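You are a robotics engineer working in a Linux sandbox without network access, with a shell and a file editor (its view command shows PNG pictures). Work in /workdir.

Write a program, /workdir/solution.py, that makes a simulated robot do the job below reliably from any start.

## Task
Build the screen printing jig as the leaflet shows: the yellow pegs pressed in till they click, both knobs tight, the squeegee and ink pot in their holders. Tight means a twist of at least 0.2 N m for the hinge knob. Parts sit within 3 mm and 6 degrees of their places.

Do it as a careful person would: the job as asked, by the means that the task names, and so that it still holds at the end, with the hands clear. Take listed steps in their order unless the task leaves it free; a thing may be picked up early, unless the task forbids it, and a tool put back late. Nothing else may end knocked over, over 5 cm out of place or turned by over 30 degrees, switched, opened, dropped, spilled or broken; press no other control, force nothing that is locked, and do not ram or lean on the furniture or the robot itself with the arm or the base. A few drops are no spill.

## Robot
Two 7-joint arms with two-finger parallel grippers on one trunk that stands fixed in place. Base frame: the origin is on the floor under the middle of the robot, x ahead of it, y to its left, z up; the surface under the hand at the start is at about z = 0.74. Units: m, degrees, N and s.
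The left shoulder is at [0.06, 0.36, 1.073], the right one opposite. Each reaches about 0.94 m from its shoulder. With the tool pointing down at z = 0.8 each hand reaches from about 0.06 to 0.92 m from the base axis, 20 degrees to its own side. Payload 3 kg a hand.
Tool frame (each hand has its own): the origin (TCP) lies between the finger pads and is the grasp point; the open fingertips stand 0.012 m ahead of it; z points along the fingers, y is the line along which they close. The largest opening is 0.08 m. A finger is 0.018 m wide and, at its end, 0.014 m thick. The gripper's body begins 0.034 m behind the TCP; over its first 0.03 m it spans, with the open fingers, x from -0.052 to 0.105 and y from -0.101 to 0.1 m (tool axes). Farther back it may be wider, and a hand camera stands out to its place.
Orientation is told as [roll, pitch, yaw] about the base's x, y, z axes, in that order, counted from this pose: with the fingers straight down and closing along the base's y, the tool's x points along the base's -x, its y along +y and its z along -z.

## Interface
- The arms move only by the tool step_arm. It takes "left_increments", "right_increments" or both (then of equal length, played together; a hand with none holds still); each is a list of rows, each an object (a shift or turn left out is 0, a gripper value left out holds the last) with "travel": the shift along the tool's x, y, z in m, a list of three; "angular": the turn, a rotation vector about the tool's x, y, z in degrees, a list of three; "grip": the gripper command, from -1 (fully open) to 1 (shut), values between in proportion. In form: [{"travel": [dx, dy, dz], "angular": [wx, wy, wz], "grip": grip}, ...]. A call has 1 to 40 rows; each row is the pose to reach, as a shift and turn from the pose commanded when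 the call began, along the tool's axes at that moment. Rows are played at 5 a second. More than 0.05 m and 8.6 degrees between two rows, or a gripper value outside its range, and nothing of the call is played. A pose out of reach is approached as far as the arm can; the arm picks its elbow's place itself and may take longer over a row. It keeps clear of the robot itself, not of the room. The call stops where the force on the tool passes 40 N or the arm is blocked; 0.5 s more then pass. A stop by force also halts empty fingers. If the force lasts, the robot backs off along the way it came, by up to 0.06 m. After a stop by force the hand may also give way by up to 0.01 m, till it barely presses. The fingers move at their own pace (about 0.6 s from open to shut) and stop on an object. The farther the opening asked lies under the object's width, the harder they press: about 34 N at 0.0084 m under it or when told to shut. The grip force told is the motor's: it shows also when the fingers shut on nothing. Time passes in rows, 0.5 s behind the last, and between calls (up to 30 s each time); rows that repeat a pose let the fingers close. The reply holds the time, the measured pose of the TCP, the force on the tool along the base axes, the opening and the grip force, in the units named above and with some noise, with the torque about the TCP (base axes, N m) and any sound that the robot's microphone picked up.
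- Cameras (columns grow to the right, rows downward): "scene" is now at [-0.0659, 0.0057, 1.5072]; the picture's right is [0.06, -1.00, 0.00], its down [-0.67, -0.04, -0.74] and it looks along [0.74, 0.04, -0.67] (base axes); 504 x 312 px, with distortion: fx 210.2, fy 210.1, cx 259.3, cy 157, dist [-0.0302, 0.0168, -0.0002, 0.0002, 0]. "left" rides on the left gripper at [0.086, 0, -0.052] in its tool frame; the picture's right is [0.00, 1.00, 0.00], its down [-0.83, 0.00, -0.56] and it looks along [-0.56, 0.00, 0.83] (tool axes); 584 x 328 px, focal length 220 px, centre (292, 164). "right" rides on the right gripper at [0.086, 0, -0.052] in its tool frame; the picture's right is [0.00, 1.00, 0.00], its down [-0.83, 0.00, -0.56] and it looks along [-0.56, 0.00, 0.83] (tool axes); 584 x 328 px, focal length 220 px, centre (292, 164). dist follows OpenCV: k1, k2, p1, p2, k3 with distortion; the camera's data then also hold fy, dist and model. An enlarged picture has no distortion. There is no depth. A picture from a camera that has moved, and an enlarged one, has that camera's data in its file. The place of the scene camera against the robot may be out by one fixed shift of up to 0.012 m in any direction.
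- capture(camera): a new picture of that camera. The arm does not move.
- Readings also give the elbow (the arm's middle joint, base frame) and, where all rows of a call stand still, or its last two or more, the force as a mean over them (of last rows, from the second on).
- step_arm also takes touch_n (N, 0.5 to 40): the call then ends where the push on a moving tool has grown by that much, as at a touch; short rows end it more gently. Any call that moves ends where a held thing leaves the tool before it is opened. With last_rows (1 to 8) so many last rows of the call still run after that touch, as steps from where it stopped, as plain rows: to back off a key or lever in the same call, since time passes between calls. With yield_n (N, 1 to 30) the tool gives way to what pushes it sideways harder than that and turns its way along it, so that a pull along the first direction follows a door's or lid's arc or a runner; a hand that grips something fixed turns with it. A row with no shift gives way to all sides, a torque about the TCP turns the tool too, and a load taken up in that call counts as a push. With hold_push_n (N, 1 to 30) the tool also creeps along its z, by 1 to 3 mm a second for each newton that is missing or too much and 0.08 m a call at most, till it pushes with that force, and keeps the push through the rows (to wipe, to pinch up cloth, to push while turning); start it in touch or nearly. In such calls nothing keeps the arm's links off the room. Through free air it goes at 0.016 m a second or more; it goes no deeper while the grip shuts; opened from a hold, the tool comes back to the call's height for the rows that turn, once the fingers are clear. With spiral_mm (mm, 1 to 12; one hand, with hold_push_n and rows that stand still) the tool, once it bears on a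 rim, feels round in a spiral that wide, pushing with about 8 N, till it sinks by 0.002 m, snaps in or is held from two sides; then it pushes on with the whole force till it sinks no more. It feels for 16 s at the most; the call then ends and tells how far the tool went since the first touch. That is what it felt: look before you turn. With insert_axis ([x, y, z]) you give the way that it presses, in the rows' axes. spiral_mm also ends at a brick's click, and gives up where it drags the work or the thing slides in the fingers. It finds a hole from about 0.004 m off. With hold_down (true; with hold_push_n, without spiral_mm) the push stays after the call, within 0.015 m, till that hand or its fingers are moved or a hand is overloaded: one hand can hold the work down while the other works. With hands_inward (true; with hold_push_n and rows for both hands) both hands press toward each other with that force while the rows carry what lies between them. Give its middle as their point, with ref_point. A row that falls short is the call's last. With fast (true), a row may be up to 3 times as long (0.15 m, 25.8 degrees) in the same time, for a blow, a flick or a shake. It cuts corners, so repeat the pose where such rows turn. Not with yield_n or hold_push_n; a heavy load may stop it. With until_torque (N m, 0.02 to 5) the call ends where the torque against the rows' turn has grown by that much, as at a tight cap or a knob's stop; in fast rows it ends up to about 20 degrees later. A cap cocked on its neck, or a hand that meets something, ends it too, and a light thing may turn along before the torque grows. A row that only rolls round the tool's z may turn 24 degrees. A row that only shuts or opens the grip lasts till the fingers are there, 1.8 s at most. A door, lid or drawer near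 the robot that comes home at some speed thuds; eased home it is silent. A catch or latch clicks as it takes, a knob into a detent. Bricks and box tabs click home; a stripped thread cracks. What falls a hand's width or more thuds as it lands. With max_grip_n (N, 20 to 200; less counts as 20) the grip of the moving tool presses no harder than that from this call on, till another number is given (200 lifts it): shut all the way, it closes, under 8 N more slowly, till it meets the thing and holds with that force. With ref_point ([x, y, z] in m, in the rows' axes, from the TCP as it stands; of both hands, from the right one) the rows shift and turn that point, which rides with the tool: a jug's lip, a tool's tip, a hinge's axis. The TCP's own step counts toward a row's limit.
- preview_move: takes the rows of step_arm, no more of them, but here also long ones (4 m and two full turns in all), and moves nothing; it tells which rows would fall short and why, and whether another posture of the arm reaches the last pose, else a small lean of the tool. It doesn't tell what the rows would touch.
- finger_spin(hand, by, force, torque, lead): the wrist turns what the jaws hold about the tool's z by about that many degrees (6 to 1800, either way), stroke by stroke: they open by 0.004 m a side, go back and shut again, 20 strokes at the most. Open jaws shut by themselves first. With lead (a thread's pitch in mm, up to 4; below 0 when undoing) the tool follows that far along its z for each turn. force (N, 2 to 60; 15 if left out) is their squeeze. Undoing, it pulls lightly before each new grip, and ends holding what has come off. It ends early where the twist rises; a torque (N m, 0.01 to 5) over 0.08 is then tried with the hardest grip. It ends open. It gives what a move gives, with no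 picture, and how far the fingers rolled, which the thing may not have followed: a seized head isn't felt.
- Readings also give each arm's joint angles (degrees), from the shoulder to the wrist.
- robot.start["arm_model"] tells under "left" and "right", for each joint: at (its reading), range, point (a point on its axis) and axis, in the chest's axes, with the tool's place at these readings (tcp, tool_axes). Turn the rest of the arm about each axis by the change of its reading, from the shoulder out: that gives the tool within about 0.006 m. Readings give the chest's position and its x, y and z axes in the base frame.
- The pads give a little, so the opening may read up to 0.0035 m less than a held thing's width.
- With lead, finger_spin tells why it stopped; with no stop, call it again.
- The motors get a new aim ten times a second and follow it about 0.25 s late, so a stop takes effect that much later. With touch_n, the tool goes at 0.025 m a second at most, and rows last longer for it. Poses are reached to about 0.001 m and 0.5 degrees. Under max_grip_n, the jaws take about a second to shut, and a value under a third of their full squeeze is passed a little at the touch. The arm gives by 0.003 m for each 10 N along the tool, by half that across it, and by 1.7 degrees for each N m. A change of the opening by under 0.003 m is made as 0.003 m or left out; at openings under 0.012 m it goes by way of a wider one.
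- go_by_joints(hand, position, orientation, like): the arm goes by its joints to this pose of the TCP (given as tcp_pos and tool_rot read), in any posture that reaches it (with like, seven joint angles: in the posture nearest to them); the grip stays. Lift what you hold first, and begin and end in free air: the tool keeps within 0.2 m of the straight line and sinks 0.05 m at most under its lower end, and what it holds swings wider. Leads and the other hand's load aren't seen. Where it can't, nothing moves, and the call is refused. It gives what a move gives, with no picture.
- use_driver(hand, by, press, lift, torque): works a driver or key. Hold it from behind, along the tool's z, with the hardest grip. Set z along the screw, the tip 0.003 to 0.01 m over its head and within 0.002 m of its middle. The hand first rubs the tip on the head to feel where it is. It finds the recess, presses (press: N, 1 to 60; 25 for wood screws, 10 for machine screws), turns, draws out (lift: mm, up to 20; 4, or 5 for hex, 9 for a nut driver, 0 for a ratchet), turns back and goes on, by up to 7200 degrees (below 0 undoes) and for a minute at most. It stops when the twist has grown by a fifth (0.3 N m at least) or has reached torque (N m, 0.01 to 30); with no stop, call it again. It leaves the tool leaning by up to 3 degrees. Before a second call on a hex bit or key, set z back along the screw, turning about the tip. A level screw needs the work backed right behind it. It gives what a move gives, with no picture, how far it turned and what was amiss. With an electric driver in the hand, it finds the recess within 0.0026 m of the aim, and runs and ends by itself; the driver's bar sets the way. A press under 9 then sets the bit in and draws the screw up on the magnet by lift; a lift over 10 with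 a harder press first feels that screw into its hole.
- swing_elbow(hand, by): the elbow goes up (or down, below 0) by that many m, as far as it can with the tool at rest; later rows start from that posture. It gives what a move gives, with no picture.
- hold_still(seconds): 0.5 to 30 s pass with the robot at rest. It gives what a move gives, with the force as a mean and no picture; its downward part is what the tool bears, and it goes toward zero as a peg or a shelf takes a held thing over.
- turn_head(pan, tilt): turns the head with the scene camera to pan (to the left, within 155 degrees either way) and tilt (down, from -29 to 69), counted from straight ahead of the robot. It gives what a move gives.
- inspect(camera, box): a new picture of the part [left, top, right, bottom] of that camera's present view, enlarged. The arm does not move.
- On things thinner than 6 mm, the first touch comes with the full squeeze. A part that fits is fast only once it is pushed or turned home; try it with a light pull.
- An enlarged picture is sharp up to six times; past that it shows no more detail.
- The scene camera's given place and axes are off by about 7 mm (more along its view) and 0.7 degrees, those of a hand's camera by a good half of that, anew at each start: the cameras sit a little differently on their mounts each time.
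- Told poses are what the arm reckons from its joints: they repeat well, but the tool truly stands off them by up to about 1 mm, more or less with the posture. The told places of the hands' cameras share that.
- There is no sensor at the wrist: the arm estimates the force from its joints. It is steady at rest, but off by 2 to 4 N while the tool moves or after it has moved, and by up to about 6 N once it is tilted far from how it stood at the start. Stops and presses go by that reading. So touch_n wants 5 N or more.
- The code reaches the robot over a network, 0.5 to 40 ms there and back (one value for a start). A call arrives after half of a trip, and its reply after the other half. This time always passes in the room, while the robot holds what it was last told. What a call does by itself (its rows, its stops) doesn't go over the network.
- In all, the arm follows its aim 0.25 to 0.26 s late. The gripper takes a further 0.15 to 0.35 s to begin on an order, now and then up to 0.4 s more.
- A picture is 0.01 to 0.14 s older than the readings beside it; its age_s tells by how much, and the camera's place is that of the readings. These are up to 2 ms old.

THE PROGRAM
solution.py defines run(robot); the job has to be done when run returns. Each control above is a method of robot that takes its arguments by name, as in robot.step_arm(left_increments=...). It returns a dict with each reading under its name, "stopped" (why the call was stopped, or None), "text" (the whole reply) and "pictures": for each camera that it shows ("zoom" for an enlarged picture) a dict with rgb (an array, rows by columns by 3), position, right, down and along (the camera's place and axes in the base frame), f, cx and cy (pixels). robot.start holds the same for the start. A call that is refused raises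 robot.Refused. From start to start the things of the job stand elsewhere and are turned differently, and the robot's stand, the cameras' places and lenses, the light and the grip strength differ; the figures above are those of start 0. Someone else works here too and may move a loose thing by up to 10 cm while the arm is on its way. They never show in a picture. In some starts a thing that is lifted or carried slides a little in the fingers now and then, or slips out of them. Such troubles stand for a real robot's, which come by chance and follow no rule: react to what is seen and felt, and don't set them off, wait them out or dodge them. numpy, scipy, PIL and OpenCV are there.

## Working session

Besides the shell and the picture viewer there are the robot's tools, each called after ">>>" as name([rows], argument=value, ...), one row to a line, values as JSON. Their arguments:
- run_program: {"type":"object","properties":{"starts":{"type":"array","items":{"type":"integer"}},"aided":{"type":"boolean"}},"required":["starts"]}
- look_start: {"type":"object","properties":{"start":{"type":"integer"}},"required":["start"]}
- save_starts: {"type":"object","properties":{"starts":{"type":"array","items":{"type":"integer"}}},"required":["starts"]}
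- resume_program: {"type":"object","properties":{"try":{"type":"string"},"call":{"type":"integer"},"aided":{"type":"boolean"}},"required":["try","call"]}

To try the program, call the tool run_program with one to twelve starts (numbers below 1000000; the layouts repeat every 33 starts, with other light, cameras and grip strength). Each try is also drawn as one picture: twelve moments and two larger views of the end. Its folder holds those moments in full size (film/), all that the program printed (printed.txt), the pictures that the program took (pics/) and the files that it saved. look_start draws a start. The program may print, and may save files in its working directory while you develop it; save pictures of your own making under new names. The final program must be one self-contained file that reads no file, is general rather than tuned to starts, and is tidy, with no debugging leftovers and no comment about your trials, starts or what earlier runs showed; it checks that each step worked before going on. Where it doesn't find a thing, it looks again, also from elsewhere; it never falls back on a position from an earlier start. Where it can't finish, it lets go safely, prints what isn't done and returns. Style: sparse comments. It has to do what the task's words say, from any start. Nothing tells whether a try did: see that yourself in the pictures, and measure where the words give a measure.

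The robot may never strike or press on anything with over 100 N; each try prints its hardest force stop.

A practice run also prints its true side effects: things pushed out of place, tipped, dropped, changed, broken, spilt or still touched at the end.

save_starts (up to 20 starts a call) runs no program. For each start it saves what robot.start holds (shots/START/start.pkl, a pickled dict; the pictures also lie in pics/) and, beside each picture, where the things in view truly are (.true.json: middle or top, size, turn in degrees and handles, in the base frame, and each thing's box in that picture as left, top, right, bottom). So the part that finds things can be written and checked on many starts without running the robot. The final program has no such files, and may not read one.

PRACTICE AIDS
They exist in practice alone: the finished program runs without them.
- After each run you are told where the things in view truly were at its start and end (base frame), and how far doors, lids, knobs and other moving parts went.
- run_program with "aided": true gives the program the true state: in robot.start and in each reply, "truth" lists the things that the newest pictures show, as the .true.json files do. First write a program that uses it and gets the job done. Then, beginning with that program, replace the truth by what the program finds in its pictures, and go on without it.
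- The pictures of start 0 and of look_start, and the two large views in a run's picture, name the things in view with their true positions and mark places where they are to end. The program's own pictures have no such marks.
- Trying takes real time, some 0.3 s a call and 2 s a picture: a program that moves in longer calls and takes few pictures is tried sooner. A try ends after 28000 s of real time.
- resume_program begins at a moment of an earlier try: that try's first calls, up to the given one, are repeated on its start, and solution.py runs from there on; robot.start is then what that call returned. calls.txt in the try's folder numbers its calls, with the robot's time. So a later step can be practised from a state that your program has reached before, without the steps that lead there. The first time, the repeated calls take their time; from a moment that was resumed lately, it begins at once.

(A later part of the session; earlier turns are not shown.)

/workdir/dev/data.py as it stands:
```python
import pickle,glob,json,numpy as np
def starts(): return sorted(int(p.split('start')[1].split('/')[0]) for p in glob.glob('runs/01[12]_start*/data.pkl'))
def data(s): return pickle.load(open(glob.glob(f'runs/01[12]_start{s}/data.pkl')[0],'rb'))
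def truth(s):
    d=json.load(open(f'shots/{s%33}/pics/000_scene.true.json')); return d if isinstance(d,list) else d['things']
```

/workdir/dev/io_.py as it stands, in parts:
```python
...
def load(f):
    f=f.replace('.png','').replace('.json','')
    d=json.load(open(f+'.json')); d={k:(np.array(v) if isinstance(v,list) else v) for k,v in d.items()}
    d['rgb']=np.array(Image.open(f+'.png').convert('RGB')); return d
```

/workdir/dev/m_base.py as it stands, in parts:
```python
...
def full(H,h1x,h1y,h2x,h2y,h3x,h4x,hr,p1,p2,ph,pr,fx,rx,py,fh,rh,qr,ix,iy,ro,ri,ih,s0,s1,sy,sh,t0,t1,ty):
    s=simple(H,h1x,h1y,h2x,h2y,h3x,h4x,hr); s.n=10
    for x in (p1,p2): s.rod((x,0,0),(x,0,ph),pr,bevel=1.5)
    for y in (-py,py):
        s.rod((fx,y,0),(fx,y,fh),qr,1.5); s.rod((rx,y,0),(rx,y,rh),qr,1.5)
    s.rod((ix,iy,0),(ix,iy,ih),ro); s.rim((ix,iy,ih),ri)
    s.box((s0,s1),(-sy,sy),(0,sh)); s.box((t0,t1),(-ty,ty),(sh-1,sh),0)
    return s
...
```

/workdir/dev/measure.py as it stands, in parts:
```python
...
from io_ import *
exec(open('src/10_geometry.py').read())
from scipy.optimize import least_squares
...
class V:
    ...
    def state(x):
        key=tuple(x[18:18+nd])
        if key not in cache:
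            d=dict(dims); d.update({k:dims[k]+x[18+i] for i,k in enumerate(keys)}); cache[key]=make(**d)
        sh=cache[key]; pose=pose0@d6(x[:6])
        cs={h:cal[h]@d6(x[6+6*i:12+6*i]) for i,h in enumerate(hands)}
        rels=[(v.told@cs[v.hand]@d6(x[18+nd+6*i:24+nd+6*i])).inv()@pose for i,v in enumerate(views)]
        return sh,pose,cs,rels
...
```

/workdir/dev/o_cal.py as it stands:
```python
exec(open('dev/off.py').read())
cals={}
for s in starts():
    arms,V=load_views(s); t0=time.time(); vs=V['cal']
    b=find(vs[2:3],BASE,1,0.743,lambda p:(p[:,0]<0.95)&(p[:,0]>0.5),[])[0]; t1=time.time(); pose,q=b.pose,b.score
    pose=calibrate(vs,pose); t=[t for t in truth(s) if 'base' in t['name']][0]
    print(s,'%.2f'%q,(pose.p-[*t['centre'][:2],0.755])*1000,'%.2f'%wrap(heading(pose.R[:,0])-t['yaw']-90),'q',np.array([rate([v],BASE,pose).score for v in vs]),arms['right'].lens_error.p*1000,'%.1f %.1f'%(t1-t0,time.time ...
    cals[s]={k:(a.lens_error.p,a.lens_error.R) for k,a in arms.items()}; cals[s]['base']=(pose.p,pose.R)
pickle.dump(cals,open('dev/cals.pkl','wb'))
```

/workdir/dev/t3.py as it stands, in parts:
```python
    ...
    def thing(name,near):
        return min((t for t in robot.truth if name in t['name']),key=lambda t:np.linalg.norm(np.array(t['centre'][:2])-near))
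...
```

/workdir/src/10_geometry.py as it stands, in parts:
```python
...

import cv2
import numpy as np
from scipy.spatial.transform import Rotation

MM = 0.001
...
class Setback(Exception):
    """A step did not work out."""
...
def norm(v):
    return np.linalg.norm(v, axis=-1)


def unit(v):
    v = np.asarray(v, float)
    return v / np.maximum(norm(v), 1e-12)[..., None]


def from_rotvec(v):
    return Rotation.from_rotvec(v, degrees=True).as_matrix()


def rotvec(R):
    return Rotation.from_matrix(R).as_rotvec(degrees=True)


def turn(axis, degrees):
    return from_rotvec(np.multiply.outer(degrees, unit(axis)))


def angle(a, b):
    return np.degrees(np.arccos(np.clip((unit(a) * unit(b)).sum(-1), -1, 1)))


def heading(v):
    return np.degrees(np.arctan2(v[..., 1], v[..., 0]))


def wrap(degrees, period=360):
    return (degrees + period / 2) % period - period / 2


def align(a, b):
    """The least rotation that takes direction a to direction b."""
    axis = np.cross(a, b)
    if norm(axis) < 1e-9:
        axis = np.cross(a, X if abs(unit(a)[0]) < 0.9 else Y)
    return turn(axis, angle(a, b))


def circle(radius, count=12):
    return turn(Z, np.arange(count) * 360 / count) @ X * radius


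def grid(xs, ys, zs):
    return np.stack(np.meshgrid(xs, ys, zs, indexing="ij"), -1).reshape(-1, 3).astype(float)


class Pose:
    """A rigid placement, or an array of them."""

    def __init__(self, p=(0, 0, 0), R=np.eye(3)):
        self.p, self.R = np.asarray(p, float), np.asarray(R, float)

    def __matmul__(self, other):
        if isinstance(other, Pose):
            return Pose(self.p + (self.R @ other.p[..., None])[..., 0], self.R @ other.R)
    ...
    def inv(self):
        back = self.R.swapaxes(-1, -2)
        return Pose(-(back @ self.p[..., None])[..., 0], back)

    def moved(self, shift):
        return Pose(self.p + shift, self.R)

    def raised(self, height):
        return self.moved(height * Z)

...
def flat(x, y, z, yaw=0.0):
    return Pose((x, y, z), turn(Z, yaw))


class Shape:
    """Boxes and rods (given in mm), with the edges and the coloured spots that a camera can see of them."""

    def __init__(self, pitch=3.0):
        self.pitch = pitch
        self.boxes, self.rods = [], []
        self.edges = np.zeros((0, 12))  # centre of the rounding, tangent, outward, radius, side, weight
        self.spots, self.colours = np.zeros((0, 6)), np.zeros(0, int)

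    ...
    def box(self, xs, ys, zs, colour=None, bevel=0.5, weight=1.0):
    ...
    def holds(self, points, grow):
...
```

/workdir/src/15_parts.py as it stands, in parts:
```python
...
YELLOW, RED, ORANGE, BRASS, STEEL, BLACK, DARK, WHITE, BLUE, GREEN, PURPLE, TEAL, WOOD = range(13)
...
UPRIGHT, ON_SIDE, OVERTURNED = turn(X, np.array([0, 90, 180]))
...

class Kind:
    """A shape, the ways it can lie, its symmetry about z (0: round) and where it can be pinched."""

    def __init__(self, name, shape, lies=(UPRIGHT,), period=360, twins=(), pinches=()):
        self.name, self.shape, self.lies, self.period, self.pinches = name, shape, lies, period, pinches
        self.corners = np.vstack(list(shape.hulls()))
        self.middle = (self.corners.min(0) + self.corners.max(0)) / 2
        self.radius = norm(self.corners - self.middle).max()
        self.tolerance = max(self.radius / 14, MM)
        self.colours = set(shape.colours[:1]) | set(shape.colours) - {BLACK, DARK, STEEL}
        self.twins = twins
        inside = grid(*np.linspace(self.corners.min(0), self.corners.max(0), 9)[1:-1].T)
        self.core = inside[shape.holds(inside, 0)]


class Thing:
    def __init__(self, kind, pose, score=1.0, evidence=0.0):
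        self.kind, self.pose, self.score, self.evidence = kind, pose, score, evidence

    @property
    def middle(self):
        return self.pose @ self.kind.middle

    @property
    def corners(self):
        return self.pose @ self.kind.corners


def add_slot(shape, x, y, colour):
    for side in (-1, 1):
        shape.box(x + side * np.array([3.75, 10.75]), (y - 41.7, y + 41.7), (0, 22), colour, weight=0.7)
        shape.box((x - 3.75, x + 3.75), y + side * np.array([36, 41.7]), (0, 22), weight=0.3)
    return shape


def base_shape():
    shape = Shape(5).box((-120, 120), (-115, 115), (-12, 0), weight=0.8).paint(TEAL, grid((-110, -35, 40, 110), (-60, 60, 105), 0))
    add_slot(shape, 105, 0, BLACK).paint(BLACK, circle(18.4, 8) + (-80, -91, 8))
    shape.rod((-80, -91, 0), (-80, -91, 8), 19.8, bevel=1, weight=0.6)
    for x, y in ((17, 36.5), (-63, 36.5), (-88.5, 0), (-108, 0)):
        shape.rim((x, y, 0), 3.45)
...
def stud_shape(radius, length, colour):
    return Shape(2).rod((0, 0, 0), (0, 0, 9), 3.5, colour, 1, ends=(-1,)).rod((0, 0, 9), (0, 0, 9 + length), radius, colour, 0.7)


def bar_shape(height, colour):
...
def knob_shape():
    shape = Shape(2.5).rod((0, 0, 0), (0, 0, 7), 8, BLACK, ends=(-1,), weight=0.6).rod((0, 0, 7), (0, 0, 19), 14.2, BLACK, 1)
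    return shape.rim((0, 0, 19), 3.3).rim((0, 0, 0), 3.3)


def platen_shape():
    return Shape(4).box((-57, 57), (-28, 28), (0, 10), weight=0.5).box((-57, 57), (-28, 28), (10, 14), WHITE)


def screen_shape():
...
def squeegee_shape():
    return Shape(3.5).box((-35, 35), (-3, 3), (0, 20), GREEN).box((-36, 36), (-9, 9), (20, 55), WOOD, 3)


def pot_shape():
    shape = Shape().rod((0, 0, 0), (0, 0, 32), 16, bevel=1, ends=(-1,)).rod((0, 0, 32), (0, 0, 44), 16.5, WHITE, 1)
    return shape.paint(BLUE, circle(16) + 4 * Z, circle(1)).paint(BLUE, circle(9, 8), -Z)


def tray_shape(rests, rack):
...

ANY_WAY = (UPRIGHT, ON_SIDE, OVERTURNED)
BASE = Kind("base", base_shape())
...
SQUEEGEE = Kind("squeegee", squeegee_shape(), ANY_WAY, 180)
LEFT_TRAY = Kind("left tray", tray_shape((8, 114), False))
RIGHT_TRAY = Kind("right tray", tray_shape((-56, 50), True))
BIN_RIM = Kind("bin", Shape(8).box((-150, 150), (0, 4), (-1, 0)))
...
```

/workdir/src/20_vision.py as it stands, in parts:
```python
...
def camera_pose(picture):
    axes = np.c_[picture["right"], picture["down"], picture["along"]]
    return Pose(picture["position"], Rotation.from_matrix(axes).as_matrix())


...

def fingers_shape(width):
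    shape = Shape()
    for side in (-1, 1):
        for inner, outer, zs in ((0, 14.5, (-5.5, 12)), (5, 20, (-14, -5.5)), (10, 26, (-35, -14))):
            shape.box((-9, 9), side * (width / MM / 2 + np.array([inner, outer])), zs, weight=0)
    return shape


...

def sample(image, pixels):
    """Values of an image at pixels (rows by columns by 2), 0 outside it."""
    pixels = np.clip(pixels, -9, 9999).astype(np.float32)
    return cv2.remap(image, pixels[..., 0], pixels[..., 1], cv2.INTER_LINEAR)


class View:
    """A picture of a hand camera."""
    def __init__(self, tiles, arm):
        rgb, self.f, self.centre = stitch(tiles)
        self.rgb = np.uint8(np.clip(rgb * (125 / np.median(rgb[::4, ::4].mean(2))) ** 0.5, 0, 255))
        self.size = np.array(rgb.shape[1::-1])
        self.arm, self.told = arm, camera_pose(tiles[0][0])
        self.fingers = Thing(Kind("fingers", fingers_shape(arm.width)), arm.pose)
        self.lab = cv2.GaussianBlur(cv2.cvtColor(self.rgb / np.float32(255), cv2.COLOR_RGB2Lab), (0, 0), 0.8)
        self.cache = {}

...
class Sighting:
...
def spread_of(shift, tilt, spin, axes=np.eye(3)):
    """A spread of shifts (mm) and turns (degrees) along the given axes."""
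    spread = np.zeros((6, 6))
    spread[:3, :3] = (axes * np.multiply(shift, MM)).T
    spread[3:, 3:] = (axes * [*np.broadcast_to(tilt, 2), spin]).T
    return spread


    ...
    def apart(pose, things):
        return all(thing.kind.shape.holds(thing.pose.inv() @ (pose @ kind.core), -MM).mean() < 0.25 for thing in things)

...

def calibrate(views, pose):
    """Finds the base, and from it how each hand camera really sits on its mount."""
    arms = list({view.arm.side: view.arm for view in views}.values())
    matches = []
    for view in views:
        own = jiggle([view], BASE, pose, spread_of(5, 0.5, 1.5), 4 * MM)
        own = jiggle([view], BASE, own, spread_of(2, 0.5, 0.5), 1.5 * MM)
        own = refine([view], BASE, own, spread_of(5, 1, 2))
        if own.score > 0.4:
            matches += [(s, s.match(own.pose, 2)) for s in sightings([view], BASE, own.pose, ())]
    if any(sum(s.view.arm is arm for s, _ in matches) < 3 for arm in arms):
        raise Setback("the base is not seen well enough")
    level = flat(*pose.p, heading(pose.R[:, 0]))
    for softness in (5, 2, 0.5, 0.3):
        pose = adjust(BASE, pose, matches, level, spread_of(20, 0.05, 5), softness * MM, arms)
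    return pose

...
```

```bash
cd /workdir
python3 - <<'EOF'
p='src/10_geometry.py'; s=open(p).read()
s=s.replace('''import cv2
import numpy as np
''','''from functools import cached_property, lru_cache
from itertools import islice

import cv2
import numpy as np
''')
s=s.replace('''class Pose:''','''def lattice(low, high, pitch):
    """Points from one corner of a box to the other, at most the pitch apart."""
    return grid(*[np.linspace(a, b, int(np.ceil((b - a) / pitch - 1e-6)) + 1) for a, b in zip(low, high)])


def ramp(x, zero, one):
    return np.clip((x - zero) / (one - zero), 0, 1)


class Pose:''')
s=s.replace('''class Shape:''','''def stack(poses):
    return Pose([pose.p for pose in poses], [pose.R for pose in poses])


def spins(degrees):
    return Pose(np.zeros((len(degrees), 3)), turn(Z, degrees))


class Shape:''')
s=s.rstrip('\n')+'''

    def skin(self, pitch):
        """Points on the surface."""
        points = []
        for span, _ in self.boxes:
            points += [lattice(np.where(axis, face, span[0]), np.where(axis, face, span[1]), pitch)
                       for axis in np.eye(3) for face in span]
        for start, axis, length, radius, _ in self.rods:
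            ring = circle(radius, int(2 * np.pi * radius / pitch) + 4) @ align(Z, axis).T
            points += [start + ring + h * axis for h in np.linspace(0, length, int(length / pitch) + 2)]
            points += [start + share * ring + h * axis for h in (0, length) for share in (0.2, 0.6)]
        points = np.unique(np.vstack(points).round(5), axis=0)
        return points[~self.holds(points, -0.1 * MM)]
'''
open(p,'w').write(s)

p='src/15_parts.py'; s=open(p).read()
a=s.index('class Kind:'); b=s.index('def add_slot')
s=s[:a]+'''class Kind:
    """A shape with its symmetry about z (0: round), the ways it can lie, the rolls about x that look alike,
    and its pinches: closing axis, middle along that axis, width and cost."""

    def __init__(self, name, shape, period=360, lies=(UPRIGHT,), twins=(), pinches=()):
        self.name, self.shape, self.period, self.lies, self.twins, self.pinches = name, shape, period, lies, twins, pinches
        self.corners = np.vstack(list(shape.hulls()))
        self.middle = (self.corners.min(0) + self.corners.max(0)) / 2
        self.radius = norm(self.corners - self.middle).max()
        self.tolerance = max(self.radius / 14, MM)
        self.colours = set(shape.colours[:1]) | set(shape.colours) - {BLACK, DARK, STEEL}
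        self.likenesses = spins(np.arange(0, 360, period or 22.5))

    @cached_property
    def core(self):
        inside = grid(*np.linspace(self.corners.min(0), self.corners.max(0), 15)[1:-1].T)
        return inside[self.shape.holds(inside, 0)]

    @cached_property
    def skin(self):
        return self.shape.skin(max(self.radius / 14, 3 * MM))


class Thing:
    def __init__(self, kind, pose, score=1.0, evidence=0.0):
        self.kind, self.pose, self.score, self.evidence = kind, pose, score, evidence

    @property
    def middle(self):
        return self.pose @ self.kind.middle

    @property
    def corners(self):
        return self.pose @ self.kind.corners


class Seat:
    """Where a part belongs on the base, and from how far above that it has to come straight down."""

    def __init__(self, x, y, z, entry, yaw=0):
        self.pose, self.entry = flat(x * MM, y * MM, z * MM, yaw), entry * MM


'''+s[b:]
a=s.index('ANY_WAY =')
s=s[:a]+'''def bar_pinches(height):
    return (Y, 0, 22, 0), (X, 0, 66, 0.7), (Z, height / 2, height, 0.5)


def stud_pinches(radius, length):
    return (Y, 0, 2 * radius, 0), (Y, 0, 7, 0.2), (Z, (9 + length) / 2, 9 + length, 0.5)


ANY_WAY = UPRIGHT, ON_SIDE, OVERTURNED
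BASE = Kind("base", base_shape())
PEG = Kind("peg", stud_shape(7, 15, YELLOW), 0, ANY_WAY, (180,), stud_pinches(7, 15))
BUMPER = Kind("bumper", stud_shape(8, 17, RED), 0, ANY_WAY, (180,), stud_pinches(8, 17))
PLATEN = Kind("platen", platen_shape(), 180, pinches=[(Y, 0, 56, 0)])
SHIM = Kind("shim", bar_shape(8, ORANGE), 180, ANY_WAY[:2], pinches=bar_pinches(8))
BLOCK = Kind("block", bar_shape(22, STEEL), 180, ANY_WAY, (90, 180, 270), bar_pinches(22))
SCREEN = Kind("screen", screen_shape(), pinches=[(Y, 58, 14, 0), (Y, -58, 14, 0), (X, -22, 14, 0.3), (X, -183, 14, 0.5)])
KEEPER = Kind("keeper", bar_shape(6, BRASS), 180, ANY_WAY[:2], pinches=bar_pinches(6))
KNOB = Kind("knob", knob_shape(), 0, ANY_WAY, (180,), [(Y, 0, 28, 0), (Y, 0, 16, 0.5), (Z, 9.5, 19, 0.5)])
POT = Kind("ink pot", pot_shape(), 0, ANY_WAY, (180,), [(Y, 0, 32.4, 0), (Z, 22, 44, 0.5)])
SQUEEGEE = Kind("squeegee", squeegee_shape(), 180, ANY_WAY, pinches=[(Y, 0, 18, 0), (X, 0, 72, 0.7)])
PARTS = SCREEN, PLATEN, POT, SHIM, KEEPER, PEG, BUMPER, KNOB, SQUEEGEE, BLOCK

TRAYS = {"left": Kind("tray", tray_shape((8, 114), False)), "right": Kind("tray", tray_shape((-56, 50), True))}
STOCK = {"left": [SCREEN, POT, SHIM, KEEPER, KNOB, BLOCK],
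         "right": [PLATEN, SHIM, KEEPER, PEG, PEG, PEG, BUMPER, KNOB, SQUEEGEE, BLOCK]}
BIN_RIM = Kind("rim", Shape(8).box((-150, 150), (0, 4), (-1, 0)))
BIN = Kind("bin", Shape(99).box((-200, 320), (-2, 25), (-60, 1)).box((-200, 320), (25, 330), (-60, 60)))
BEHIND_TRAYS = Kind("leaflet", leaflet_room())

STEPS = {
    PEG: [Seat(17, 36.5, -9, 9), Seat(-63, 36.5, -9, 9), Seat(-88.5, 0, -9, 9)],
    BUMPER: [Seat(-108, 0, -9, 9)],
    PLATEN: [Seat(-22.5, 0, 0, 8)],
    SHIM: [Seat(75, y, 0, 48) for y in (-85, 85)],
    BLOCK: [Seat(75, y, 8, 40) for y in (-85, 85)],
    SCREEN: [Seat(75, 0, 16, 11)],
    KEEPER: [Seat(75, y, 30, 18) for y in (-85, 85)],
    KNOB: [Seat(97, y, 42, 6) for y in (-85, 85)],
    POT: [Seat(-80, -91, 0, 8)],
    SQUEEGEE: [Seat(105, 0, 2, 20, 90)],
}
KNOB_TRAVEL = 6 * MM
PINS = np.array([(15, 0, 0), (-60, 0, 0)]) * MM
'''
s=s.replace('''def bar_pinches''','''def leaflet_room():
    shape = Shape(99)
    for k in range(9):
        shape.box((17 * k, 200), (-340, 340), (0, 30 * k + 30))
    return shape


def bar_pinches''')
open(p,'w').write(s)

p='src/20_vision.py'; s=open(p).read()
a=s.index('def fingers_shape'); b=s.index('def sample')
s=s[:a]+s[b:]
s=s.replace('self.fingers = Thing(Kind("fingers", fingers_shape(arm.width)), arm.pose)','self.fingers = Thing(fingers(round(arm.width, 4)), arm.pose)')
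s=s.replace('''def calibrate(views, pose):
    """Finds the base, and from it how each hand camera really sits on its mount."""''','''def balance(views):
    """Gains that make the views' greys grey."""
    pixels = np.float32(np.vstack([view.rgb[::4, ::4].reshape(-1, 3) for view in views]))
    top = pixels.max(1)
    greys = pixels[(pixels.min(1) > 0.7 * top) & (top > 60) & (top < 220)]
    return 1 / np.median(greys / greys.mean(1, keepdims=True), axis=0)


def calibrate(views, pose, doubt):
    """Finds the base, whose height is known within the doubt (mm), and how each hand camera sits on its mount."""''')
s=s.replace("spread_of(20, 0.05, 5), softness","spread_of((20, 20, doubt), 0.05, 5), softness")
open(p,'w').write(s)
EOF
cat > src/17_hand.py <<'EOF'


# ---------------------------------------------------------------- the hand (tool frame, mm)

WIDE_OPEN = 0.08
FINGER_LENGTH = 12 * MM
PAD_MIDDLE, PAD_HALF = 3.3 * MM, 8.5 * MM


@lru_cache(maxsize=64)
def fingers(width, gap=0.0):
    """The room that the fingers sweep between a width and a gap more on each side."""
    shape = Shape(99)
    for side in (-1, 1):
        for inner, outer, zs in ((0, 14.5, (-5.5, 12)), (2, 20, (-14, -5.5)), (2, 26, (-35, -14))):
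            shape.box((-9, 9), side * (width / MM / 2 + np.array([inner, outer + gap / MM])), zs, weight=0)
    return Kind("fingers", shape)


def body_shape():
    shape = Shape(99).box((-20, 20), (-101, 101), (-48, -34.5)).box((-30, 30), (-101, 101), (-100, -48))
    shape.box((-52, -30), (-16, 16), (-82, -45)).box((30, 74), (-25, 25), (-90, -58))
    for xs, z in (((74, 97), -49), ((97, 106), -54), ((106, 115), -64)):
        shape.box(xs, (-25, 25), (-90, z))
    return shape


BODY = Kind("hand", body_shape())
BODY_POINTS = BODY.shape.skin(10 * MM)
BODY_POINTS = np.vstack([BODY_POINTS[BODY_POINTS[:, 2] > -0.085], *(circle(0.05) - z * Z for z in (0.12, 0.16, 0.2, 0.24))])


@lru_cache(maxsize=64)
def finger_points(width, gap):
    """Points on the fingers, those of the tips first."""
    points = fingers(width, gap).shape.skin(4.6 * MM)
    points = points[points[:, 2] > -0.024]
    return points[np.argsort(-points[:, 2])]
EOF
cat > src/30_arm.py <<'EOF'


# ---------------------------------------------------------------- arms

DOWN = np.diag([-1.0, 1.0, -1.0])
LENS = np.array([0.086, 0, -0.052])
GAZE = unit([-0.43, 0, 0.9])  # middle of the part of a hand camera's view that the fingers leave free
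ARM_LENGTH = 0.712


def tool_axes(yaw, lean=(0, 0)):
    """Fingers down, leant by a level rotation vector, then turned by yaw (degrees)."""
    return turn(Z, yaw) @ from_rotvec([*lean, 0]) @ DOWN


def tool_yaw(R):
    return np.degrees(np.arctan2(-R[..., 1, 0] - R[..., 0, 1], R[..., 1, 1] - R[..., 0, 0]))


class Link:
    """The robot and its latest readings."""

    def __init__(self, robot):
        self.robot, self.state = robot, dict(robot.start)

    def call(self, name, **arguments):
        try:
            reply = getattr(self.robot, name)(**arguments)
        except self.robot.Refused as refusal:
            raise Setback(f"{name} was refused: {refusal}")
        self.state.update(reply)
        return reply


class Load:
    """A part in the fingers: its kind, its pose in the tool's frame and the opening that it reads."""

    def __init__(self, kind, pose, width):
        self.kind, self.pose, self.width = kind, pose, width


class Arm:
    def __init__(self, link, side):
        self.link, self.side = link, side
        self.sign = 1 if side == "left" else -1
        self.shoulder = np.array(link.state["chest position"]) + [0.06, 0.36 * self.sign, 0]
        self.aim, self.load = self.pose, None
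        picture = link.robot.start["pictures"][side]
        self.mount = self.pose.inv() @ camera_pose(picture)
        self.focal, self.centre = picture["f"], np.array([picture["cx"], picture["cy"]])
        self.frame = np.array(picture["rgb"].shape[1::-1])
        self.lens_error, self.balance = Pose(), np.ones(3)

    def read(self, name):
        return np.array(self.link.state[f"{self.side}_{name}"], float)

    @property
    def pose(self):
        R = Rotation.from_euler("xyz", self.read("tool_rot"), degrees=True).as_matrix()
        return Pose(self.read("tcp_pos"), R @ DOWN)

    @property
    def width(self):
        return float(self.read("grip_width"))

    @property
    def held(self):
        return Thing(self.load.kind, self.pose @ self.load.pose)

    def stretch(self, pose):
        """Distance from the shoulder to the wrist."""
        z = pose.R[..., 2]
        d = pose.p - 0.207 * z - self.shoulder
        along = (d * z).sum(-1)
        across = np.sqrt(np.maximum((d * d).sum(-1) - along ** 2, 0))
        return np.hypot(along, across - 0.088)

    def bearing(self, p):
        return heading(p - self.shoulder)

    def twist(self, pose):
        """How far the last joint is from the middle of its range."""
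        return wrap(tool_yaw(pose.R) - self.bearing(pose.p) + 45 * self.sign)

    def effort(self, poses, steepest=47):
        """How awkward tool poses are: 0 for an easy one, infinite for one that can't be had."""
        tilt, stretch, twist = angle(poses.R[..., 2], -Z), self.stretch(poses), np.abs(self.twist(poses))
        cost = (tilt / 32) ** 2 + 1.5 * ramp(stretch, 0.68, ARM_LENGTH) ** 2 + 0.7 * ramp(twist, 110, 155) + twist / 2000
        return np.where((tilt < steepest) & (stretch < ARM_LENGTH - 0.003) & (twist < 155), cost, np.inf)

    def within_reach(self, pose, length=ARM_LENGTH):
        inward = unit((self.shoulder - pose.p) * [1, 1, 0])
        for _ in range(4):
            pose = pose.moved(inward * max(self.stretch(pose) - length, 0))
        return pose

    def path(self, poses, step, swing=7.5):
        """Poses in small steps through the given ones, turning the way the wrist allows."""
        def coordinates(pose):
            yaw = tool_yaw(pose.R)
            lean = rotvec(turn(Z, -yaw) @ pose.R @ DOWN)[:2]
            return np.r_[pose.p, self.twist(pose) + self.bearing(pose.p) - 45 * self.sign, lean]

        out = []
        for a, b in zip(poses, poses[1:]):
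            length = max(self.stretch(a), self.stretch(b), ARM_LENGTH)
            start = coordinates(a)
            d = coordinates(b) - start
            n = int(np.ceil(max(norm(d[:3]) / step, norm(d[3:]) / swing, 1e-3)))
            for c in start + np.outer(np.arange(1, n + 1) / n, d):
                out.append(self.within_reach(Pose(c[:3], tool_axes(c[3], c[4:])), length))
        return out

    def rows(self, poses):
        rows, last = [], np.zeros(3)
        for pose in poses:
            change = self.aim.inv() @ pose
            v = rotvec(change.R)
            last = min((v, v - 360 * unit(v)), key=lambda w: norm(w - last))
            rows.append({"travel": change.p.tolist(), "angular": last.tolist()})
        return rows

    def step(self, rows, **options):
        reply = self.link.call("step_arm", **{self.side + "_increments": rows}, **options)
        self.hindered = bool(reply["stopped"]) or "out of reach" in reply["text"]
        if self.hindered or "hold_push_n" in options:
            self.aim = self.pose
        return reply

    def check_load(self):
        if self.load and self.width < self.load.width - 4 * MM:
            raise Setback(f"the {self.load.kind.name} slipped out")

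    def follow(self, poses, opening=None, **options):
        """Plays the poses as rows. Returns whether the tool got through unhindered."""
        while poses:
            turns = [norm(rotvec(self.aim.R.T @ pose.R)) for pose in poses[:40]]
            count = next((i for i, t in enumerate(turns) if t > 165), len(turns))
            part, poses = poses[:count], poses[count:]
            rows = self.rows(part)
            if opening is not None:
                rows[0]["grip"] = 1 - 2 * opening / WIDE_OPEN
            self.aim = part[-1]
            reply = self.step(rows, **options)
            if self.load and "left the tool" in reply["text"]:
                self.set_jaws(0)
            self.check_load()
            if self.hindered:
                return False
        return True

    def move(self, *targets, step=0.04, **options):
        poses = self.path([self.aim, *targets], step)
        return self.follow(poses + poses[-1:], **options)

    def feel(self, target, step=2 * MM, touch=7):
        """Goes slowly towards a pose till something is in the way. Returns whether nothing was."""
        return self.move(target, step=step, touch_n=touch)

    def rise(self, height, step=0.012):
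        return self.move(self.within_reach(self.aim.raised(height)), step=step)

    def press(self, force, spiral=None):
        """Pushes straight down with a force, feeling round for a hole if told how far (mm)."""
        reply = self.step([{}] * 6, hold_push_n=force, spiral_mm=spiral or 1, insert_axis=(-self.aim.R[2]).tolist())
        self.check_load()
        return reply["text"]

    def set_jaws(self, opening):
        self.step([{"grip": 1 - 2 * min(opening, WIDE_OPEN) / WIDE_OPEN}])

    def can_reach(self, *targets):
        poses = self.path([self.aim, *targets], 0.2, 25)
        rows = self.rows(poses)
        return "fall short" not in self.link.call("preview_move", **{self.side + "_increments": rows})["text"]

    def vantage(self, point, distance, side_on, slant):
        """A tool pose that shows the point from a side, at a slant from the vertical (degrees)."""
        R = tool_axes(self.bearing(point) - self.sign * side_on, (0, angle(GAZE, Z) - slant))
        return self.within_reach(Pose(point - R @ (LENS + distance * GAZE), R), ARM_LENGTH - 0.01)

    def look(self, points, tiles=1):
        """An enlarged view that frames the points, pieced together from tiles by tiles pictures."""
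        seen = (self.pose @ self.mount @ self.lens_error).inv() @ points
        pixels = self.centre + self.focal * seen[:, :2] / np.maximum(seen[:, 2:], 0.01)
        low, high = np.clip([pixels.min(0), pixels.max(0)], 0, self.frame)
        size = self.frame * np.clip(((high - low) / self.frame).max(), tiles / 5, 1)
        corner = np.clip((low + high - size) / 2, 0, self.frame - size)
        corners = [[corner + size * (i, j) / tiles for i in range(tiles)] for j in range(tiles)]
        return View([[self.link.call("inspect", camera=self.side, box=[*c, *(c + size / tiles)])["pictures"]["zoom"]
                      for c in row] for row in corners], self)
EOF
cat > src/40_plan.py <<'EOF'


# ---------------------------------------------------------------- planning

class Relief:
    """The height of everything on the table, a cell to the millimetre."""

    CORNER, CELLS = np.array([0.3, -0.85]), np.array([950, 1700])

    def __init__(self, things, table):
        hulls = [thing.pose @ hull for thing in things for hull in thing.kind.shape.hulls()]
        self.maps = {0: np.full(self.CELLS, table, np.float32)}
        for hull in sorted(hulls, key=lambda points: points[:, 2].max()):
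            outline = cv2.convexHull(np.int32(np.round((hull[:, :2] - self.CORNER) / MM)[:, ::-1]))
            cv2.fillConvexPoly(self.maps[0], outline, hull[:, 2].max())

    def height(self, points, margin=0):
        """The height of the highest thing within a margin (mm) of each point."""
        if margin not in self.maps:
            self.maps[margin] = cv2.dilate(self.maps[0], cv2.getStructuringElement(cv2.MORPH_ELLIPSE, (2 * margin + 1,) * 2))
        i, j = (np.clip(np.int32((points[..., k] - self.CORNER[k]) / MM + 0.5), 0, self.CELLS[k] - 1) for k in (0, 1))
        return self.maps[margin][i, j]

    def clearance(self, poses, points, margin):
        """For each pose, how far the points that ride with it stay above everything."""
        chunks = (poses[i:i + 200] @ points for i in range(0, len(poses), 200))
        return np.concatenate([np.zeros(0), *((at[..., 2] - self.height(at, margin)).min(1) for at in chunks)])

    def crowding(self, tools, width, gaps):
        """The cost of the hand's standing at each pose, infinite where the fingers can't open by the least gap."""
        cost, fit = np.full(len(tools), np.inf), np.arange(len(tools))
        tight = finger_points(width, gaps[0])
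        for points, margin, room in ((tight[:60], 2, MM), (BODY_POINTS, 6, 2.5 * MM), (tight, 2, MM)):
            fit = fit[self.clearance(tools[fit], points, margin) > room]
        for k, gap in enumerate(gaps):
            cost[fit] = 0.5 * (len(gaps) - k)
            fit = fit[self.clearance(tools[fit], finger_points(width, min(gap + 2 * MM, (WIDE_OPEN - width) / 2)), 3) > MM]
        cost[fit] = 0
        return cost

    def opening(self, tool, width):
        """The widest useful opening for a pinch."""
        free = (gap for gap in (8 * MM, 6 * MM, 4.5 * MM)
                if self.clearance(stack([tool]), finger_points(width, gap), 3)[0] > 0)
        return min(width + 2 * next(free, 3 * MM), WIDE_OPEN)


class Lazy:
    """Costs that begin as lower bounds and are worked out when they matter."""

    def __init__(self, bounds, exact=None):
        self.cost, self.exact = np.array(bounds, float), exact
        self.known = np.isinf(self.cost) | (exact is None)

    def work_out(self, index):
        index = index[~self.known[index]]
        if len(index):
            self.cost[index], self.known[index] = self.exact(index), True


def ranked(*terms, limit=np.inf):
    """Indices and their summed costs, the cheapest first."""
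    spent = np.zeros(len(terms[0].cost))
    while True:
        total = spent + sum(term.cost for term in terms)
        order = np.argsort(total)[:100]
        order = order[total[order] < limit]
        if not len(order):
            return
        if all(term.known[order[0]] for term in terms):
            spent[order[0]] = np.inf
            yield order[0], total[order[0]]
            continue
        for term in terms:
            term.work_out(order)
            order = order[np.isfinite(term.cost[order])]


def cheapest(*terms, limit=np.inf):
    return next(ranked(*terms, limit=limit), (None, np.inf))


class Grasps(Lazy):
    """The tool poses, in a kind's frame, that pinch it; they cost the more, the worse they hold."""

    def __init__(self, kind):
        found = [entry for pinch in kind.pinches for entry in self.of_pinch(kind, *pinch)]
        p, R, self.widths, cost = (np.concatenate(column) for column in zip(*found))
        self.kind, self.poses = kind, Pose(p, R)
        super().__init__(cost, self.apart_from_part)

    @staticmethod
    def of_pinch(kind, axis, middle, width, extra):
        width, shape, plane = width * MM, kind.shape, 1 - axis
        low, high = (corner * plane + middle * MM * axis for corner in (kind.corners.min(0), kind.corners.max(0)))
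        patch = lattice(low + 0.3 * MM * plane, high - 0.3 * MM * plane, max(kind.radius / 30, MM))
        for face in (axis, -axis):
            patch = patch[shape.holds(patch + (width / 2 - 0.4 * MM) * face, 0) & ~shape.holds(patch + (width / 2 + MM) * face, 0)]
        centre, half = (patch.max(0) + patch.min(0)) / 2, (np.ptp(patch, axis=0) / 2 + 7 * MM) * plane
        pitch = np.maximum(half / 9, 1.7 * MM)
        pads = centre + grid(*[d * np.arange(-(h // d), h // d + 1) for h, d in zip(half, pitch)])
        weight = np.array([-60, 0, 7]) * MM if kind is SCREEN else kind.core.mean(0)
        for roll in np.arange(0, 360, 7.5):
            z = turn(axis, roll) @ np.roll(axis, 1)
            x = np.cross(axis, z)
            dx, dz = ((patch @ v)[None] - (pads @ v)[:, None] for v in (x, z))
            covered = (np.abs(dx) < PAD_HALF) & (np.abs(dz) < PAD_HALF)
            share = covered / np.maximum(covered.sum(1, keepdims=True), 1)
            mx, mz = (share * dx).sum(1), (share * dz).sum(1)
            spread = np.sqrt((share * ((dx - mx[:, None]) ** 2 + (dz - mz[:, None]) ** 2)).sum(1))
            lever = pads + np.outer(mx, x) + np.outer(mz, z) - weight
            cost = (extra + 1.2 * ramp(spread / MM, 5, 1.5) ** 2 + 1.5 * ramp(np.abs(mz) / MM, 2, 8) ** 2
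                    + 1.5 * ramp(np.abs(mx) / MM, 0, 9) ** 2 + (norm(lever * plane) / 0.03) ** 2 + (lever @ axis / 0.12) ** 2)
            good = (spread > 1.5 * MM) & (np.maximum(np.abs(mx), np.abs(mz)) < 7 * MM) & (cost < 5)
            for flip in (1, -1):
                yield (pads[good] - PAD_MIDDLE * z, np.tile(np.c_[flip * x, flip * axis, z], (good.sum(), 1, 1)),
                       np.full(good.sum(), width), cost[good])

    def each_width(self, index, cost_of):
        cost = np.zeros(len(index))
        for width in np.unique(self.widths[index]):
            cost[self.widths[index] == width] = cost_of(self.widths[index] == width, width)
        return cost

    def apart_from_part(self, index):
        def cost_of(chosen, width):
            tools, shape = self.poses[index[chosen]], self.kind.shape
            touch = shape.holds(tools @ finger_points(width + 5 * MM, 0), 1.6 * MM).any(1)
            return np.where(touch | shape.holds(tools @ BODY_POINTS, 5 * MM).any(1), np.inf, 0)

        return self.cost[index] + self.each_width(index, cost_of)


grasps_of = lru_cache(maxsize=2)(Grasps)


class Access(Lazy):
    """What each grasp costs an arm at the best of several like poses of a part."""

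    def __init__(self, arm, grasps, places, relief, gaps):
        self.grasps, self.places, self.relief, self.gaps = grasps, places, relief, gaps
        self.efforts = np.full((len(grasps.cost), len(places)), np.inf)
        for k in range(len(places)):
            steep = np.flatnonzero(grasps.poses.R[:, :, 2] @ places.R[k, 2] < -0.65)
            tools = places[k] @ grasps.poses[steep]
            skew = np.abs(tools.R[:, 2, 1])
            self.efforts[steep, k] = np.where(skew < 0.5, arm.effort(tools) + 4 * skew ** 2, np.inf)
        super().__init__(self.efforts.min(1), self.with_crowding)

    def with_crowding(self, index):
        rows, columns = np.nonzero(np.isfinite(self.efforts[index]))
        tools = self.places[columns] @ self.grasps.poses[index[rows]]
        self.efforts[index[rows], columns] += self.grasps.each_width(
            index[rows], lambda chosen, width: self.relief.crowding(tools[chosen], width, self.gaps))
        return self.efforts[index].min(1)

    def place(self, index):
        return self.places[self.efforts[index].argmin()]


def hands_clash(others, width, own_width):
    """Which hands, at poses given in one hand's frame, come too near to that hand."""
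    clash = np.zeros(len(others), bool)
    own, points = fingers(own_width, 3 * MM).shape, finger_points(width, 4 * MM)
    for shape, margin, cloud in ((own, 2.5, points[:60]), (own, 2.5, points), (BODY.shape, 4, points),
                                 (own, 6, BODY_POINTS), (BODY.shape, 8, BODY_POINTS)):
        clash[~clash] = shape.holds(others[~clash] @ cloud, margin * MM).any(1)
    return clash


def beside(grasps, tool, own_width):
    """The cost of each grasp while another hand, at a pose in the part's frame, has the part."""
    def exact(index):
        return bounds[index] + grasps.each_width(
            index, lambda chosen, width: np.where(hands_clash(others[index[chosen]], width, own_width), np.inf, 0))

    others = tool.inv() @ grasps.poses
    between = angle(others.R[:, :, 2], Z)
    bounds = np.where(between > 85, 2 * ramp(between, 100, 180), np.inf)
    return Lazy(bounds, exact)


GAPS_TO_TAKE, GAPS_TO_LEAVE = (3 * MM, 5 * MM), (2.5 * MM,)
HANDOVER_COST, DETOUR_COST = 1.5, 3.0


class Plan:
    """How an arm takes a part, and whether it then seats it, hands it over or sets it down elsewhere."""

    def __init__(self, cost=np.inf, route=None, arm=None, access=None, index=None):
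        self.cost, self.route, self.arm = cost, route, arm
        if np.isfinite(cost):
            self.place, self.grasp, self.width = access.place(index), access.grasps.poses[index], access.grasps.widths[index]


def like_poses(thing):
    """The poses that a thing can't be told from; a round one's begin with its y level."""
    pose = thing.pose
    if thing.kind.period == 0 and abs(pose.R[2, 2]) < 0.9:
        pose = pose @ flat(0, 0, 0, heading(pose.R[2]))
        return pose @ spins([0, 180])
    return pose @ thing.kind.likenesses


def plan_for(thing, placings, relief, detour=True):
    """The cheapest way to get a thing to where the placings (an Access for each arm) lead."""
    grasps, plans = grasps_of(thing.kind), [Plan()]
    takings = {arm: Access(arm, grasps, like_poses(thing), relief, GAPS_TO_TAKE) for arm in placings}

    def offer(route, extra, arm, *terms):
        index, cost = cheapest(grasps, takings[arm], *terms, limit=min(plan.cost for plan in plans) - extra)
        plans.append(Plan(cost + extra, route, arm, takings[arm], index))

    for arm in placings:
        offer("seat", 0, arm, placings[arm])
    for arm, taker in zip(placings, list(placings)[::-1]):
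        first = cheapest(grasps, takings[arm])[1] + HANDOVER_COST
        for index, cost in islice(ranked(grasps, placings[taker], limit=min(plan.cost for plan in plans) - first), 40):
            offer("hand over", cost + HANDOVER_COST, arm, beside(grasps, grasps.poses[index], grasps.widths[index]))
    if detour:
        last = min(cheapest(grasps, placing)[1] for placing in placings.values())
        lying = abs(thing.pose.R[2, 2] - 1) > 0.5
        for arm in placings:
            offer("set down", DETOUR_COST + min(last, 9) + 3 * lying, arm)
    return min(plans, key=lambda plan: plan.cost)
EOF
cat > dev/o_plan.py <<'EOF'
import sys,time,pickle,glob; sys.path.insert(0,'dev')
from data import *
for f in sorted(glob.glob('src/[1234]*.py')): exec(compile(open(f).read(),f,'exec'))
np.set_printoptions(precision=2,suppress=True,linewidth=200); cv2.setNumThreads(1)
cals=pickle.load(open('dev/cals.pkl','rb')); KINDS={k.name:k for k in PARTS}
class R0: pass
def mkarms():
    r=R0(); r.start=pickle.load(open('shots/0/start.pkl','rb')); L=Link(r); return [Arm(L,'right'),Arm(L,'left')]
arms=mkarms()
for s in [int(a) for a in sys.argv[1:]]:
    c=cals[s]; base=Pose(*c['base']); trays=[Thing(TRAYS[k],Pose(*c[k+'t'])) for k in TRAYS]
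    mid=(trays[0].pose.p+trays[1].pose.p)/2
    fix=trays+[Thing(BIN,Pose(*c['bin'])),Thing(BEHIND_TRAYS,flat(mid[0]+0.165,mid[1],0.74))]
    loose=[Thing(KINDS[n],Pose(p,R)) for n,p,R,q in pickle.load(open(f'dev/found{s}.pkl','rb'))]
    for pull in np.arange(0,0.116,0.005):
        b=base.moved(-pull*X)
        if max(min(a.stretch(Pose((b@k.pose).p+0.01*Z,DOWN)) for a in arms) for k in STEPS[KNOB])<0.685: break
    fix.append(Thing(BASE,b)); line=f'{s} pull {pull*1000:.0f}:'
    for kind,seats in STEPS.items():
        seats=list(seats)
        for t in sorted([t for t in loose if t.kind is kind],key=lambda t:t.pose.p[1]):
            t0=time.time(); seat=seats.pop(0); loose.remove(t)
            relief=Relief(fix+loose,0.74); G=grasps_of(kind)
            placings={a:Access(a,G,b@seat.pose@kind.likenesses,relief,GAPS_TO_LEAVE) for a in arms}
            p=plan_for(t,placings,relief)
            line+=f' {kind.name[:4]}:'+(f'{p.arm.side[0].upper()}{ {"seat":"","hand over":"H","set down":"D"}[p.route]}{p.cost:.1f}/w{p.width*1000:.0f}t{angle((p.place@p.grasp).R[:,2],-Z):.0f}' if p.route else 'NONE')+(f'({time.time()-t0:.0f}s)' if time.time()-t0>2 else '')
            fix.append(Thing(kind,b@seat.pose))
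    print(line,flush=True)
EOF
sed -i 's/LEFT_TRAY/TRAYS["left"]/g; s/RIGHT_TRAY/TRAYS["right"]/g' dev/o_*.py; sed -i 's/calibrate(vs,pose)/calibrate(vs,pose,20)/' dev/o_cal.py
(python3 dev/o_find.py 0 1 2 3 4 5 6 > /tmp/a.txt &  python3 dev/o_find.py 7 8 9 10 11 12 13 > /tmp/b.txt; wait); cat /tmp/a.txt /tmp/b.txt | grep 'MISS\|\['; python3 dev/o_plan.py 0 1 2
```

```text
12r plat(0.4) 0.76 sque(2.4) w0.52 0.75[1.0,-3.5] shim(0.5) 0.87 t16 keep(0.5) 0.91 peg(1.1) 0.81 0.75 0.75 bump(0.4) n0.73 0.94 knob(1.6) 0.81 bloc(2.7) n0.69 0.72
0 pull 75: peg:RD6.3/w14t4(3s) peg:RD8.9/w24t4 peg:R0.2/w14t0 bump:R0.1/w16t0 plat:R0.2/w56t8 shim:R0.7/w22t1 shim:LD8.4/w66t14 bloc:R0.1/w22t2 bloc:L0.1/w22t1 scre:L0.4/w14t0 keep:R0.8/w22t0 keep:L0.8/w22t0 knob:R0.1/w28t4 knob:L0.0/w28t2 ink :L0.0/w32t1 sque:RH2.8/w72t14
1 pull 75: peg:RD8.2/w14t2(2s) peg:RH3.8/w7t1 peg:R0.2/w14t1 bump:R0.1/w16t0 plat:NONE shim:R0.7/w22t1 shim:LD6.9/w66t30 bloc:R0.2/w22t1 bloc:L0.3/w22t1 scre:L0.5/w14t8 keep:R0.8/w22t0 keep:L1.0/w22t9 knob:R0.1/w28t4 knob:L0.0/w28t1 ink :L0.0/w32t1 sque:RH4.1/w72t1(4s)
2 pull 50: peg:RH3.6/w7t1 peg:R0.1/w14t0 peg:R0.2/w14t0 bump:R0.1/w16t0 plat:R0.1/w56t0 shim:R0.9/w22t1 shim:NONE bloc:R0.1/w22t0 bloc:L0.4/w22t2 scre:L0.5/w14t8 keep:R0.8/w22t1 keep:L1.7/w22t0 knob:R0.1/w28t1 knob:L0.1/w28t2 ink :L0.2/w32t8 sque:R1.2/w72t15
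```

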